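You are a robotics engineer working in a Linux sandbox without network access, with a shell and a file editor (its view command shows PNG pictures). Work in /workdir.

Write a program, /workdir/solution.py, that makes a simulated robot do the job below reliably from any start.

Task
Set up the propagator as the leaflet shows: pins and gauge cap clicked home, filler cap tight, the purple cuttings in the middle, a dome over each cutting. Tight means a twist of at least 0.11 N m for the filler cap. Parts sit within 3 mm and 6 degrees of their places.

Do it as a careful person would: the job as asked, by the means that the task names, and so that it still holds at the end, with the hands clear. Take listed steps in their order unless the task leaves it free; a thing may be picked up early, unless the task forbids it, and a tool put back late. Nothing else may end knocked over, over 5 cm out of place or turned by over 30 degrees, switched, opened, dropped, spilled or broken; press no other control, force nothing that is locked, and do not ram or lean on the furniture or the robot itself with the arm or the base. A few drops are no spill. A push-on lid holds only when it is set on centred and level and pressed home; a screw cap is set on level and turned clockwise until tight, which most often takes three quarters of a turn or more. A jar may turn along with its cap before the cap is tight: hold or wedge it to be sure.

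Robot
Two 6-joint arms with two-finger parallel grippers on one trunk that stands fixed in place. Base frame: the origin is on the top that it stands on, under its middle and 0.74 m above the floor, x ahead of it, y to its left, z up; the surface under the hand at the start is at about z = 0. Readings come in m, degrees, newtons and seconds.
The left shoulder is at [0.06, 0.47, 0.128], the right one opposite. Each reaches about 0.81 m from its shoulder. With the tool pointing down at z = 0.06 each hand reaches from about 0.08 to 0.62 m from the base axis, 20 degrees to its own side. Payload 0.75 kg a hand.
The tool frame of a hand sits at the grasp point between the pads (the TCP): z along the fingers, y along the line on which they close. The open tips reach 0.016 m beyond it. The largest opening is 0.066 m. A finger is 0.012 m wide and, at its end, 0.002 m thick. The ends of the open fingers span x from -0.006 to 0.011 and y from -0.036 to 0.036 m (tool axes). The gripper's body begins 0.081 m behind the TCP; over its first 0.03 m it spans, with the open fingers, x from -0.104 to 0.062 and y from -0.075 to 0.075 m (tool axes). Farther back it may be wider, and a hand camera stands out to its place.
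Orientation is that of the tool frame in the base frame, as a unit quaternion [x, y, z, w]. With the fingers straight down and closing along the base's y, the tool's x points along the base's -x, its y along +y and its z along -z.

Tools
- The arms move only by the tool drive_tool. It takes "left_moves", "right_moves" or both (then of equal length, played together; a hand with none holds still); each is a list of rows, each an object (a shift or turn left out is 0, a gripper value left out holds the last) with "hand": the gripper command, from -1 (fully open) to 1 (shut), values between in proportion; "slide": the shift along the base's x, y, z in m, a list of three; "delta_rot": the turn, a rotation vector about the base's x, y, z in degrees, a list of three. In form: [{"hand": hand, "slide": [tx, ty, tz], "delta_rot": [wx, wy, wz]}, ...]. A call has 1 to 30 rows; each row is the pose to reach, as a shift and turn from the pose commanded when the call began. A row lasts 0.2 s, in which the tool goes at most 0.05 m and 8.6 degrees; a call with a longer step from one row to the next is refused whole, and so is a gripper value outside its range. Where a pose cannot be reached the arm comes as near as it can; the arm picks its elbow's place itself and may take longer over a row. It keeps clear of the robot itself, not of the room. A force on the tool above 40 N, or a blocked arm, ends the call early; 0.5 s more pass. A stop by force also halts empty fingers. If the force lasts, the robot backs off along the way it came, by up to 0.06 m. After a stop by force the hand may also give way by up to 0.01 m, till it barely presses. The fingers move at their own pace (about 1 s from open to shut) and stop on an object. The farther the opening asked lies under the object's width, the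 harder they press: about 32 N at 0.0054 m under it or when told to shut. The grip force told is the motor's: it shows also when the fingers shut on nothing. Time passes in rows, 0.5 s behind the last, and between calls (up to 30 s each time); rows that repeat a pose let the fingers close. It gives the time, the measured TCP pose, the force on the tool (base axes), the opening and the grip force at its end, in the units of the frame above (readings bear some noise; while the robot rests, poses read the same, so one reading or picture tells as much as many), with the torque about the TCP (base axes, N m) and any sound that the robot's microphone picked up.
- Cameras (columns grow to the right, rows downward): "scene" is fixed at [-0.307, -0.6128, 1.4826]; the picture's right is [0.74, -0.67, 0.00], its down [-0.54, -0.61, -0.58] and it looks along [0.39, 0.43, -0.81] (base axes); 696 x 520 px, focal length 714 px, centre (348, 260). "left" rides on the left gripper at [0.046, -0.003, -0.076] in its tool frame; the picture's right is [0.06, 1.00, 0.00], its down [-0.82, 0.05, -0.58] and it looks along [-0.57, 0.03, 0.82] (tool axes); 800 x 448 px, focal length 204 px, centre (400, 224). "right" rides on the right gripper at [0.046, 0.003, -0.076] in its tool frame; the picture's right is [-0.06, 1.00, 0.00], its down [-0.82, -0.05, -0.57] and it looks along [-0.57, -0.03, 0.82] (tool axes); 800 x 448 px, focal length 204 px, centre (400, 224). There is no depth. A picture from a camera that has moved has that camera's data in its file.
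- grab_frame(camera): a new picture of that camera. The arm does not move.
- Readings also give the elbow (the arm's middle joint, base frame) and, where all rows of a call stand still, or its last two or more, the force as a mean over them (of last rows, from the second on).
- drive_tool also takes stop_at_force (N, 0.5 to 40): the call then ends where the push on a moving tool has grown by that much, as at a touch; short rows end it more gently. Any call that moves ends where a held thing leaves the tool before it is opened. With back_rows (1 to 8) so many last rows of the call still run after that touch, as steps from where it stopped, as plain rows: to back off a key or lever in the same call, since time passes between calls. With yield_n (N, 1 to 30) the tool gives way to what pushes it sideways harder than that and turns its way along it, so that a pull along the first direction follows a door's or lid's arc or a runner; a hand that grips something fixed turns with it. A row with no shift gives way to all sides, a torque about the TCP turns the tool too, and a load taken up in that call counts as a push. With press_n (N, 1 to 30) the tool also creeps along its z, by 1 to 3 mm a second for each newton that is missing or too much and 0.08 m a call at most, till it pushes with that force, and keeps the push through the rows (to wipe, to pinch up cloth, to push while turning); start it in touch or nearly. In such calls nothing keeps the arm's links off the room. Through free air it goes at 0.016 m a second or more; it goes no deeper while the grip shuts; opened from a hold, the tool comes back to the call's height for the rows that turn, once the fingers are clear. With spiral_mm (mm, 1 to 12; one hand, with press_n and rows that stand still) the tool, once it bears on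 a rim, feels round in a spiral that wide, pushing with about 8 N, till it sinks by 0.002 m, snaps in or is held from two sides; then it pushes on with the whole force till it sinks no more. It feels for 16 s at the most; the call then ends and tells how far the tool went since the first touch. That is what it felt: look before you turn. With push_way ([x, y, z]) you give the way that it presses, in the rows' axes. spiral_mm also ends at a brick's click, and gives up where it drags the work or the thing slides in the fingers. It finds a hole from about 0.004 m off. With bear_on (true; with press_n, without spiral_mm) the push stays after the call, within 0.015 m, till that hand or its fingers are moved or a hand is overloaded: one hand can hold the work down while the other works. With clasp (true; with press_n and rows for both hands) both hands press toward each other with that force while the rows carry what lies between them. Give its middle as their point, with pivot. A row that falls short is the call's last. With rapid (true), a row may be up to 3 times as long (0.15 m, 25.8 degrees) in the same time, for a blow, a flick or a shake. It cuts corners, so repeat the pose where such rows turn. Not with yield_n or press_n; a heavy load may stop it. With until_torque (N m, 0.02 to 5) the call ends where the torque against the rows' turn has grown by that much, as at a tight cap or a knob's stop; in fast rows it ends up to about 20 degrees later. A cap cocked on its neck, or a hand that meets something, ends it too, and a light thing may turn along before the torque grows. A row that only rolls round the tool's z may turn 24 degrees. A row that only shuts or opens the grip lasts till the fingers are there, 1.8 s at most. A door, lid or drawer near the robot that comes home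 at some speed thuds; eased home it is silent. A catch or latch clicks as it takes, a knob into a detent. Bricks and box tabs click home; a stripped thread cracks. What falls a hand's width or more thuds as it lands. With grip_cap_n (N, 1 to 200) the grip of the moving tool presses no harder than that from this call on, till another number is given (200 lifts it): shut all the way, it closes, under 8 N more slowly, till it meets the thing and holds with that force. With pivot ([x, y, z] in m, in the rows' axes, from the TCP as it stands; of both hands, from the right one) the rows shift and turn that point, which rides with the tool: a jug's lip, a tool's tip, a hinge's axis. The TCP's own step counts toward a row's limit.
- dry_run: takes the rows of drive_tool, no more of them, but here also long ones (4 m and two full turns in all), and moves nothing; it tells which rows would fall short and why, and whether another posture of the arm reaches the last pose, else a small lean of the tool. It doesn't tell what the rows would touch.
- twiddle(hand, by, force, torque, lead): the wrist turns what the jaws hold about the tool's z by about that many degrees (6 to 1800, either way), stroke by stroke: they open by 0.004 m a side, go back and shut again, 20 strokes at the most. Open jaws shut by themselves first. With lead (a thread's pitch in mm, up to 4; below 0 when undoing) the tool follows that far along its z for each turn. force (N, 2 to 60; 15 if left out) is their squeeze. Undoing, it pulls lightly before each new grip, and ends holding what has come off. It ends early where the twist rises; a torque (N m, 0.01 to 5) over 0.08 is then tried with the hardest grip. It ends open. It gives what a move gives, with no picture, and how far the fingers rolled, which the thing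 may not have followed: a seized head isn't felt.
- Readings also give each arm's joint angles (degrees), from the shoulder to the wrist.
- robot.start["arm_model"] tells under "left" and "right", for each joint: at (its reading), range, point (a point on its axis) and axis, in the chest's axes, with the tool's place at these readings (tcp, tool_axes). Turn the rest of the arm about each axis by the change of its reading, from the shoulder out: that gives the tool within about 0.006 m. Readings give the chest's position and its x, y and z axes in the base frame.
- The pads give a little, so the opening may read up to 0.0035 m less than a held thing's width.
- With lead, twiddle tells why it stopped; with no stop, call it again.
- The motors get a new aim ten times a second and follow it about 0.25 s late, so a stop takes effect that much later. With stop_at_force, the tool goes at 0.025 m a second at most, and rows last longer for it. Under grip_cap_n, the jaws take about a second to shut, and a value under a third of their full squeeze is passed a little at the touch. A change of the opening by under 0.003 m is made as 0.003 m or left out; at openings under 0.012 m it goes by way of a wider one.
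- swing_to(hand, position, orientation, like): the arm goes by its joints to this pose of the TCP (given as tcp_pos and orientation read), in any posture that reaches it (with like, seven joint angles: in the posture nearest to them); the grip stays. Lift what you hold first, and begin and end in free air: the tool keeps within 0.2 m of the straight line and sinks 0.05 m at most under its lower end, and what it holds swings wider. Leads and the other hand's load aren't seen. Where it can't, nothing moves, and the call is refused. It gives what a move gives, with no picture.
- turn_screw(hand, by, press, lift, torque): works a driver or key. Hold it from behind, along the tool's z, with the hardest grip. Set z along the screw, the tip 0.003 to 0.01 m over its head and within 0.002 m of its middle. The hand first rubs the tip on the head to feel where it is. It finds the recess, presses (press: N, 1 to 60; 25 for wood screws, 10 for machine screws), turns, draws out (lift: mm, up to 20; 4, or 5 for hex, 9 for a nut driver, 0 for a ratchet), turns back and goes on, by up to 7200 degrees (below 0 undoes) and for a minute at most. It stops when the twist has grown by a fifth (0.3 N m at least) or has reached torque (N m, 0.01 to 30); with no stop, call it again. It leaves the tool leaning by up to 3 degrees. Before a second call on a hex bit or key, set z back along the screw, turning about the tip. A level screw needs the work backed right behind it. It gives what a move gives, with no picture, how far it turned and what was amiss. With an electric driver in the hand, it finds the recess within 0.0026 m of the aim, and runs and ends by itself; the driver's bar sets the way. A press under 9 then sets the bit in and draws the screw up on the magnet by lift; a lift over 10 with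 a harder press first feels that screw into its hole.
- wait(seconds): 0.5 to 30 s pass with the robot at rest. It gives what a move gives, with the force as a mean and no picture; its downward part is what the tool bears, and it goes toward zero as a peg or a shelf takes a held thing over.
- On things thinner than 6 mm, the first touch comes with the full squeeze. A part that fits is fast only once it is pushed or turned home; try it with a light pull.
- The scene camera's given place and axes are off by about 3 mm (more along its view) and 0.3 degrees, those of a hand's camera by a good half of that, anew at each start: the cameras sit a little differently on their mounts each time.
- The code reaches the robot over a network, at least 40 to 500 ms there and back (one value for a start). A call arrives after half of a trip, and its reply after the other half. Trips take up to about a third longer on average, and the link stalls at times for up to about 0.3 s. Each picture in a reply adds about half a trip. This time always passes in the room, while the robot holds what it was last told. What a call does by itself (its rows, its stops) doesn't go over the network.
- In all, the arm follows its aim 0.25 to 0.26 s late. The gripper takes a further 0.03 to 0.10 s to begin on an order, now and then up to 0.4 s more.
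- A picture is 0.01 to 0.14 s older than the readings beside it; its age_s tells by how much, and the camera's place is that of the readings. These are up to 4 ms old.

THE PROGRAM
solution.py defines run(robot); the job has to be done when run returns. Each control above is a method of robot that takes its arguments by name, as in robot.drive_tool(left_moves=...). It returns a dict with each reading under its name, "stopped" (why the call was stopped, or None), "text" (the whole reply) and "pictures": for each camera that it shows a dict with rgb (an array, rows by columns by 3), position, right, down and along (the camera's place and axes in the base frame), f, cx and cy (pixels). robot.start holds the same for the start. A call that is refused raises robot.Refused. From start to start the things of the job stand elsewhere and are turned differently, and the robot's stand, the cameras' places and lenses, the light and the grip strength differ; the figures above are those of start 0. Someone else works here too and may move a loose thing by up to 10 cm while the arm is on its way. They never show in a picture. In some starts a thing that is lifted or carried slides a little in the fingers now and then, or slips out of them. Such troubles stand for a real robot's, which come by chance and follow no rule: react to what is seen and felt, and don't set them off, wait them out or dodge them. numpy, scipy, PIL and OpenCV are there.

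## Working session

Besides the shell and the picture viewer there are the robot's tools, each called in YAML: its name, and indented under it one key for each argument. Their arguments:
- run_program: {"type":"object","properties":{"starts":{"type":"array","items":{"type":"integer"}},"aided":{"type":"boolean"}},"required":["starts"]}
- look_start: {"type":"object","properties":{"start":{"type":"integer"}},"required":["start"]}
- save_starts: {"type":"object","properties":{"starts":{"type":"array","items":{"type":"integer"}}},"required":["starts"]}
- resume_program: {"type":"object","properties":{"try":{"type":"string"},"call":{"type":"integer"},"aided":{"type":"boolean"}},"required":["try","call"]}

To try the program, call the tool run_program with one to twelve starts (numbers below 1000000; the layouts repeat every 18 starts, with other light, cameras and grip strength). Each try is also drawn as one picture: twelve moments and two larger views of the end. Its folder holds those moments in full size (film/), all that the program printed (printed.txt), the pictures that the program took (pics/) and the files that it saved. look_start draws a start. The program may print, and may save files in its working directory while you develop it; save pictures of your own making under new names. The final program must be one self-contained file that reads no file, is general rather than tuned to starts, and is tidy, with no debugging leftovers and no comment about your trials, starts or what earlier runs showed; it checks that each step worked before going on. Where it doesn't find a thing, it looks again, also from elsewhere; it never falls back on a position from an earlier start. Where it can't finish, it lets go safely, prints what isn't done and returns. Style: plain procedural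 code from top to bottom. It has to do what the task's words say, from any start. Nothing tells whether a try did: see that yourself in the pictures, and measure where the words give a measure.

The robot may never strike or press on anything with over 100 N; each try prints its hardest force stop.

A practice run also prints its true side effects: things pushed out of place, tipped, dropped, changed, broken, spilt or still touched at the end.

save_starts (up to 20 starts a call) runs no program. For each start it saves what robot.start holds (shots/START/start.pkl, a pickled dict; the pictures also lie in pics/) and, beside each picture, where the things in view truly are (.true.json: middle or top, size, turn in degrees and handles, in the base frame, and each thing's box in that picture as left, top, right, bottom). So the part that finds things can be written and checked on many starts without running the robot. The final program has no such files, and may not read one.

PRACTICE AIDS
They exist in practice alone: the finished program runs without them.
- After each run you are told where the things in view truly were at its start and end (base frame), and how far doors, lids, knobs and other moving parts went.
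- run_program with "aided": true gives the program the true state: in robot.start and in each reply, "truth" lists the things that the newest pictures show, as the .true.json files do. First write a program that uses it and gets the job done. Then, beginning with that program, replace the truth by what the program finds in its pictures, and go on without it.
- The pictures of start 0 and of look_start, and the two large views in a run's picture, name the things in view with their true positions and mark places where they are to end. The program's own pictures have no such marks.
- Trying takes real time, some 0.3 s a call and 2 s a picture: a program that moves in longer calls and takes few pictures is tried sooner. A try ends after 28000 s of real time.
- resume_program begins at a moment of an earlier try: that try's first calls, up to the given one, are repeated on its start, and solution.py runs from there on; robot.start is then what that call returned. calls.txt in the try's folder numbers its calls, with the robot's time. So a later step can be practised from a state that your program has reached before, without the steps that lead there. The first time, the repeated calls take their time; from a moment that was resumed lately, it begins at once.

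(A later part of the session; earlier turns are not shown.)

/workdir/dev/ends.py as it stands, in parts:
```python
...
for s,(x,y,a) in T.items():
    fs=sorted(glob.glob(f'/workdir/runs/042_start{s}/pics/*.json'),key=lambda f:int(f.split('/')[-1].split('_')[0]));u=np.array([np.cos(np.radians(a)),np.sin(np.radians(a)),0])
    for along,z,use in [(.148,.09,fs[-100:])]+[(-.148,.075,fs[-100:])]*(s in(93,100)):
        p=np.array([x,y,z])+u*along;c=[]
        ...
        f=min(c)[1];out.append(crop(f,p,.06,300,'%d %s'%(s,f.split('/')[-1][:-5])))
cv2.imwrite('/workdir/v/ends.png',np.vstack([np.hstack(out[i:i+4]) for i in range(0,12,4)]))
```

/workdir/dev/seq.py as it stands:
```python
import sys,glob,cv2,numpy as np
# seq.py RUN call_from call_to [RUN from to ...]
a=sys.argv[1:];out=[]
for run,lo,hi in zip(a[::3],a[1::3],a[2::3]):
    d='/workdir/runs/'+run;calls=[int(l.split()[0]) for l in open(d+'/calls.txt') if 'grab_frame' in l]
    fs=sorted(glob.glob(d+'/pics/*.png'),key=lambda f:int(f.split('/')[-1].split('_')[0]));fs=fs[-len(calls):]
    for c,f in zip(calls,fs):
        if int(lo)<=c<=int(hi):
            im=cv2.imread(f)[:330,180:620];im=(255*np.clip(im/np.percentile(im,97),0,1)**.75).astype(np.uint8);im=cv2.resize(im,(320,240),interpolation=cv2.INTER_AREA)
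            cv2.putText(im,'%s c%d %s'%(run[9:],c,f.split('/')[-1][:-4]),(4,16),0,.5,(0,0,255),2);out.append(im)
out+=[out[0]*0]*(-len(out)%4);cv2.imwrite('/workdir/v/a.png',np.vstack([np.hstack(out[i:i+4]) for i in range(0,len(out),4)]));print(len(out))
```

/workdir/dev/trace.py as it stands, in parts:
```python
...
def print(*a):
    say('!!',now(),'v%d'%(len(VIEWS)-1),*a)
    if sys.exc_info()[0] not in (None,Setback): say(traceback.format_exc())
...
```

```bash
cd /workdir && cmp solution.py runs/058_start144/solution.py && cp solution.py runs/good_058.py && cp -r src src_058 && python - <<'EOF'
import re
s=open('dev/ends.py').read()
s=re.sub(r"T=\{.*\}\n","T={144:(.348,.169,-81),146:(.295,.139,-89),147:(.328,.196,-87),152:(.291,.099,-85),153:(.283,.137,-90),155:(.333,.198,-89),156:(.345,.16,-91),157:(.299,.145,-89),160:(.329,.139,-93),161:(.333,.188,-90)}\n",s,count=1)
s=s.replace('042_start','058_start').replace("[(.148,.09,fs[-100:])]+[(-.148,.075,fs[-100:])]*(s in(93,100))","[(.148,.09,fs[-100:]),(-.158,.072,fs[-100:])]").replace('.06,300','.06,280').replace("out[i:i+4]) for i in range(0,12,4)","out[i:i+4]) for i in range(0,20,4)")
open('dev/ends58.py','w').write(s)
EOF
python dev/ends58.py; grep -c swing_to runs/058_*/calls.txt | tr '\n' ' '
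```

```text
runs/058_start144/calls.txt:2 runs/058_start146/calls.txt:2 runs/058_start147/calls.txt:2 runs/058_start152/calls.txt:2 runs/058_start153/calls.txt:2 runs/058_start155/calls.txt:2 runs/058_start156/calls.txt:2 runs/058_start157/calls.txt:2 runs/058_start160/calls.txt:2 runs/058_start161/calls.txt:2 
```

View /workdir/v/ends.png

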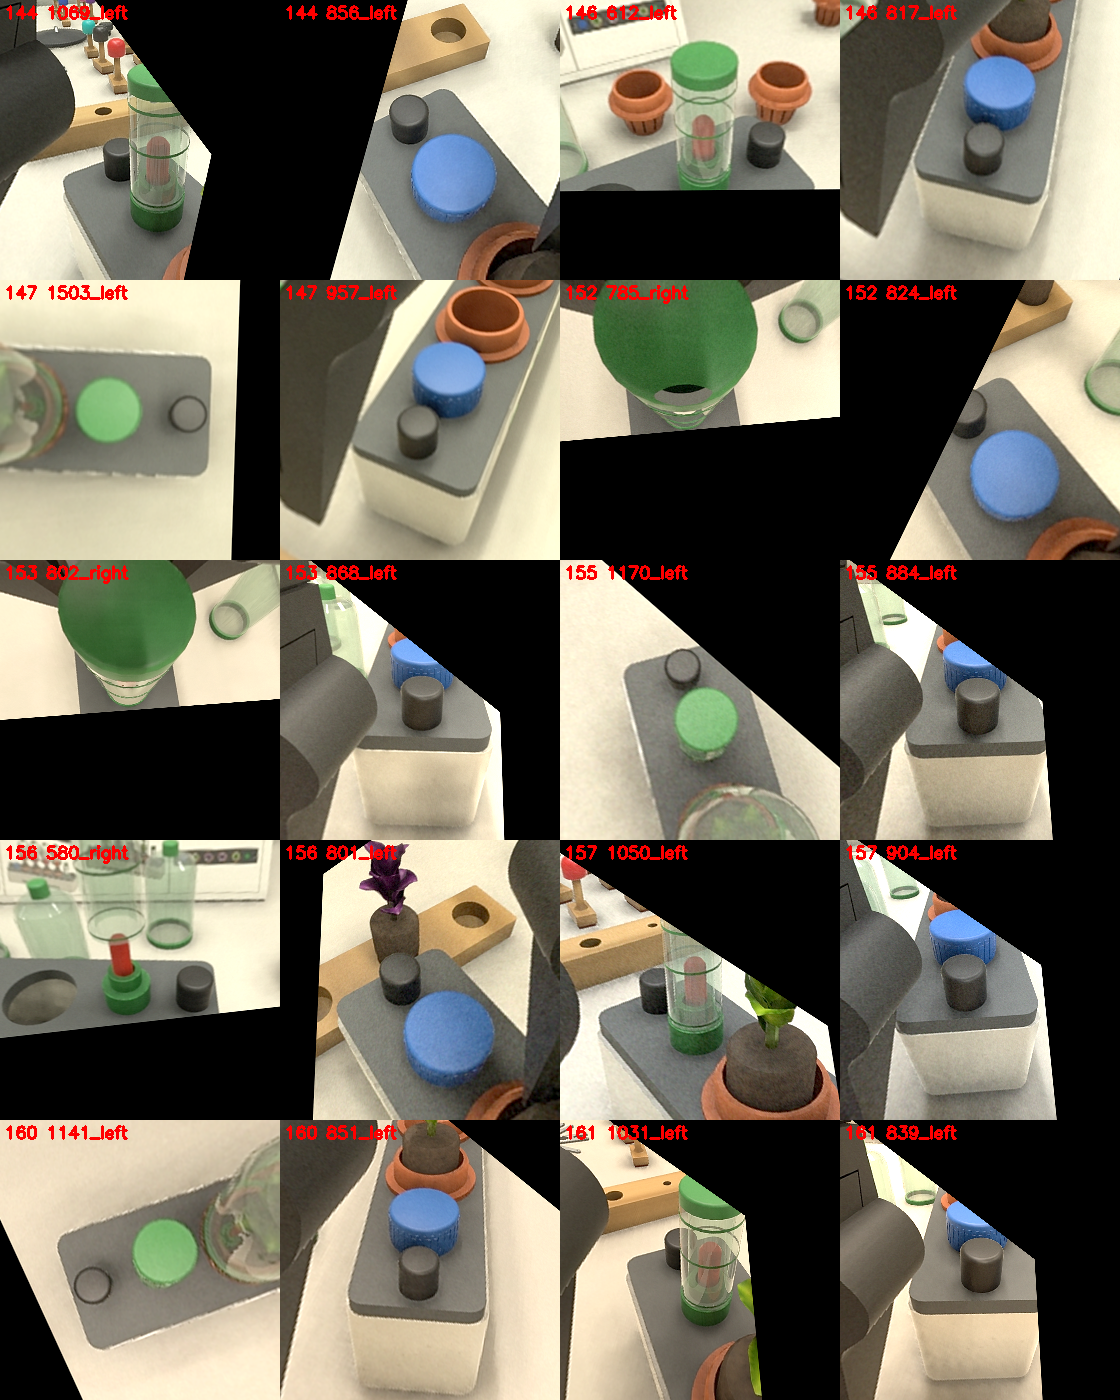

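```bash
cd /workdir && python - <<'EOF'
import re
s=open('dev/ends58.py').read()
s=re.sub(r"T=\{.*\}\n","T={152:(.291,.099,-85),153:(.283,.137,-90),156:(.345,.16,-91)}\n",s,count=1)
s=s.replace("[(.148,.09,fs[-100:]),(-.158,.072,fs[-100:])]","[(.148,.09,fs[-30:])]").replace("np.vstack([np.hstack(out[i:i+4]) for i in range(0,20,4)])","np.hstack(out)")
exec(s)
EOF
python - <<'EOF'
# stretches of the runs 147 and 152 in which the program retried: locate them by long pauses for searching
for s in (147,152):
    L=[l.split() for l in open(f'/workdir/runs/058_start{s}/calls.txt') if l[0].isdigit()]
    g=[int(l[0]) for l in L if l[-1]=='grab_frame']
    print(s,[g[i] for i in range(len(g)-3) if g[i+3]-g[i]==9 and g[i]>100])
EOF
```

```text
147 [364, 1434]
152 [874, 1158]
```

View /workdir/v/ends.png

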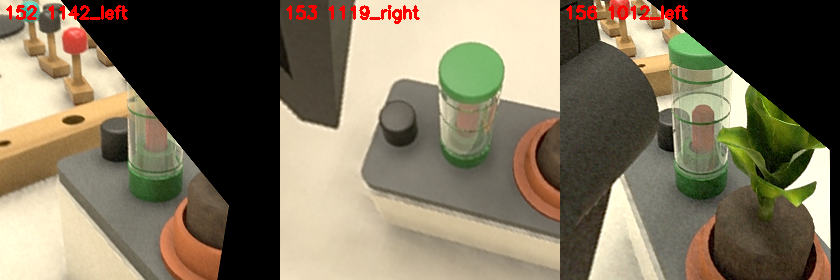

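```bash
cd /workdir && python dev/seq.py 058_start147 342 366 058_start152 848 878; cmp solution.py runs/good_058.py && echo final-in-place; grep -nE "open\(|pickle|truth|import " solution.py; grep -niE "start [0-9]|trial|debug|run 0" solution.py
```

```text
12
final-in-place
7:import cv2
8:import numpy as np
9:from scipy import ndimage
10:from scipy.spatial.transform import Rotation
```

View /workdir/v/a.png

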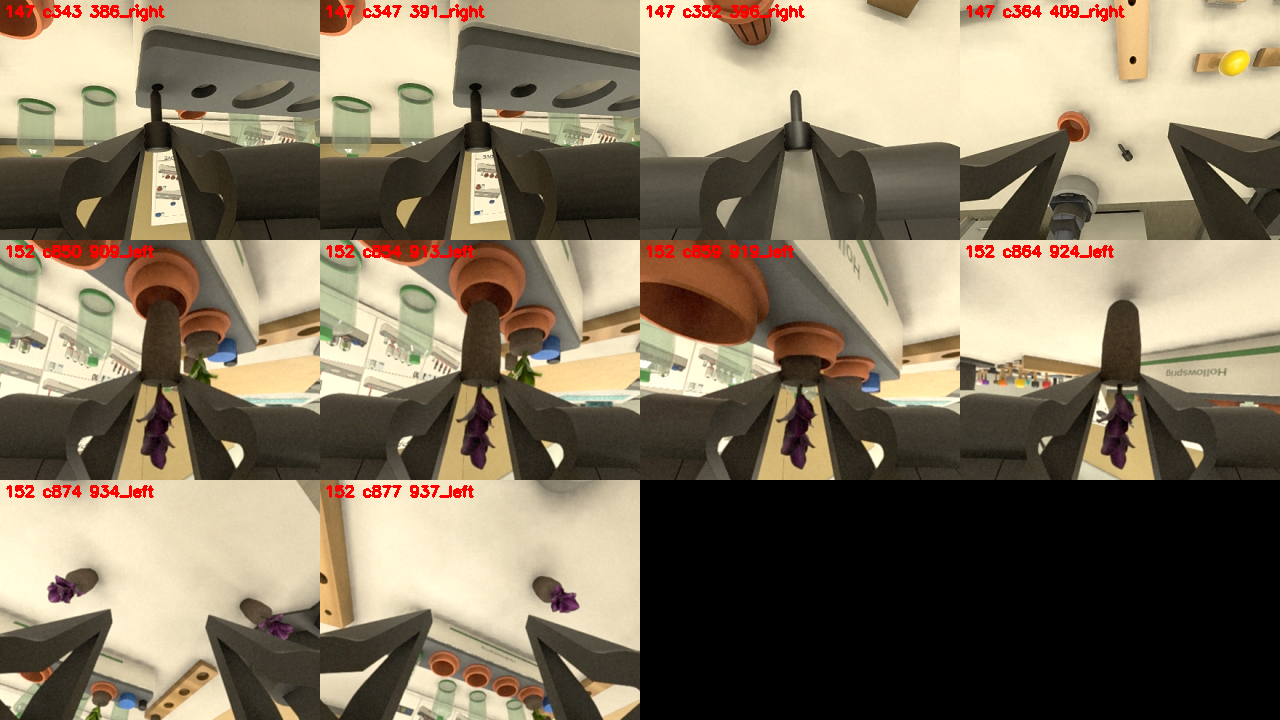

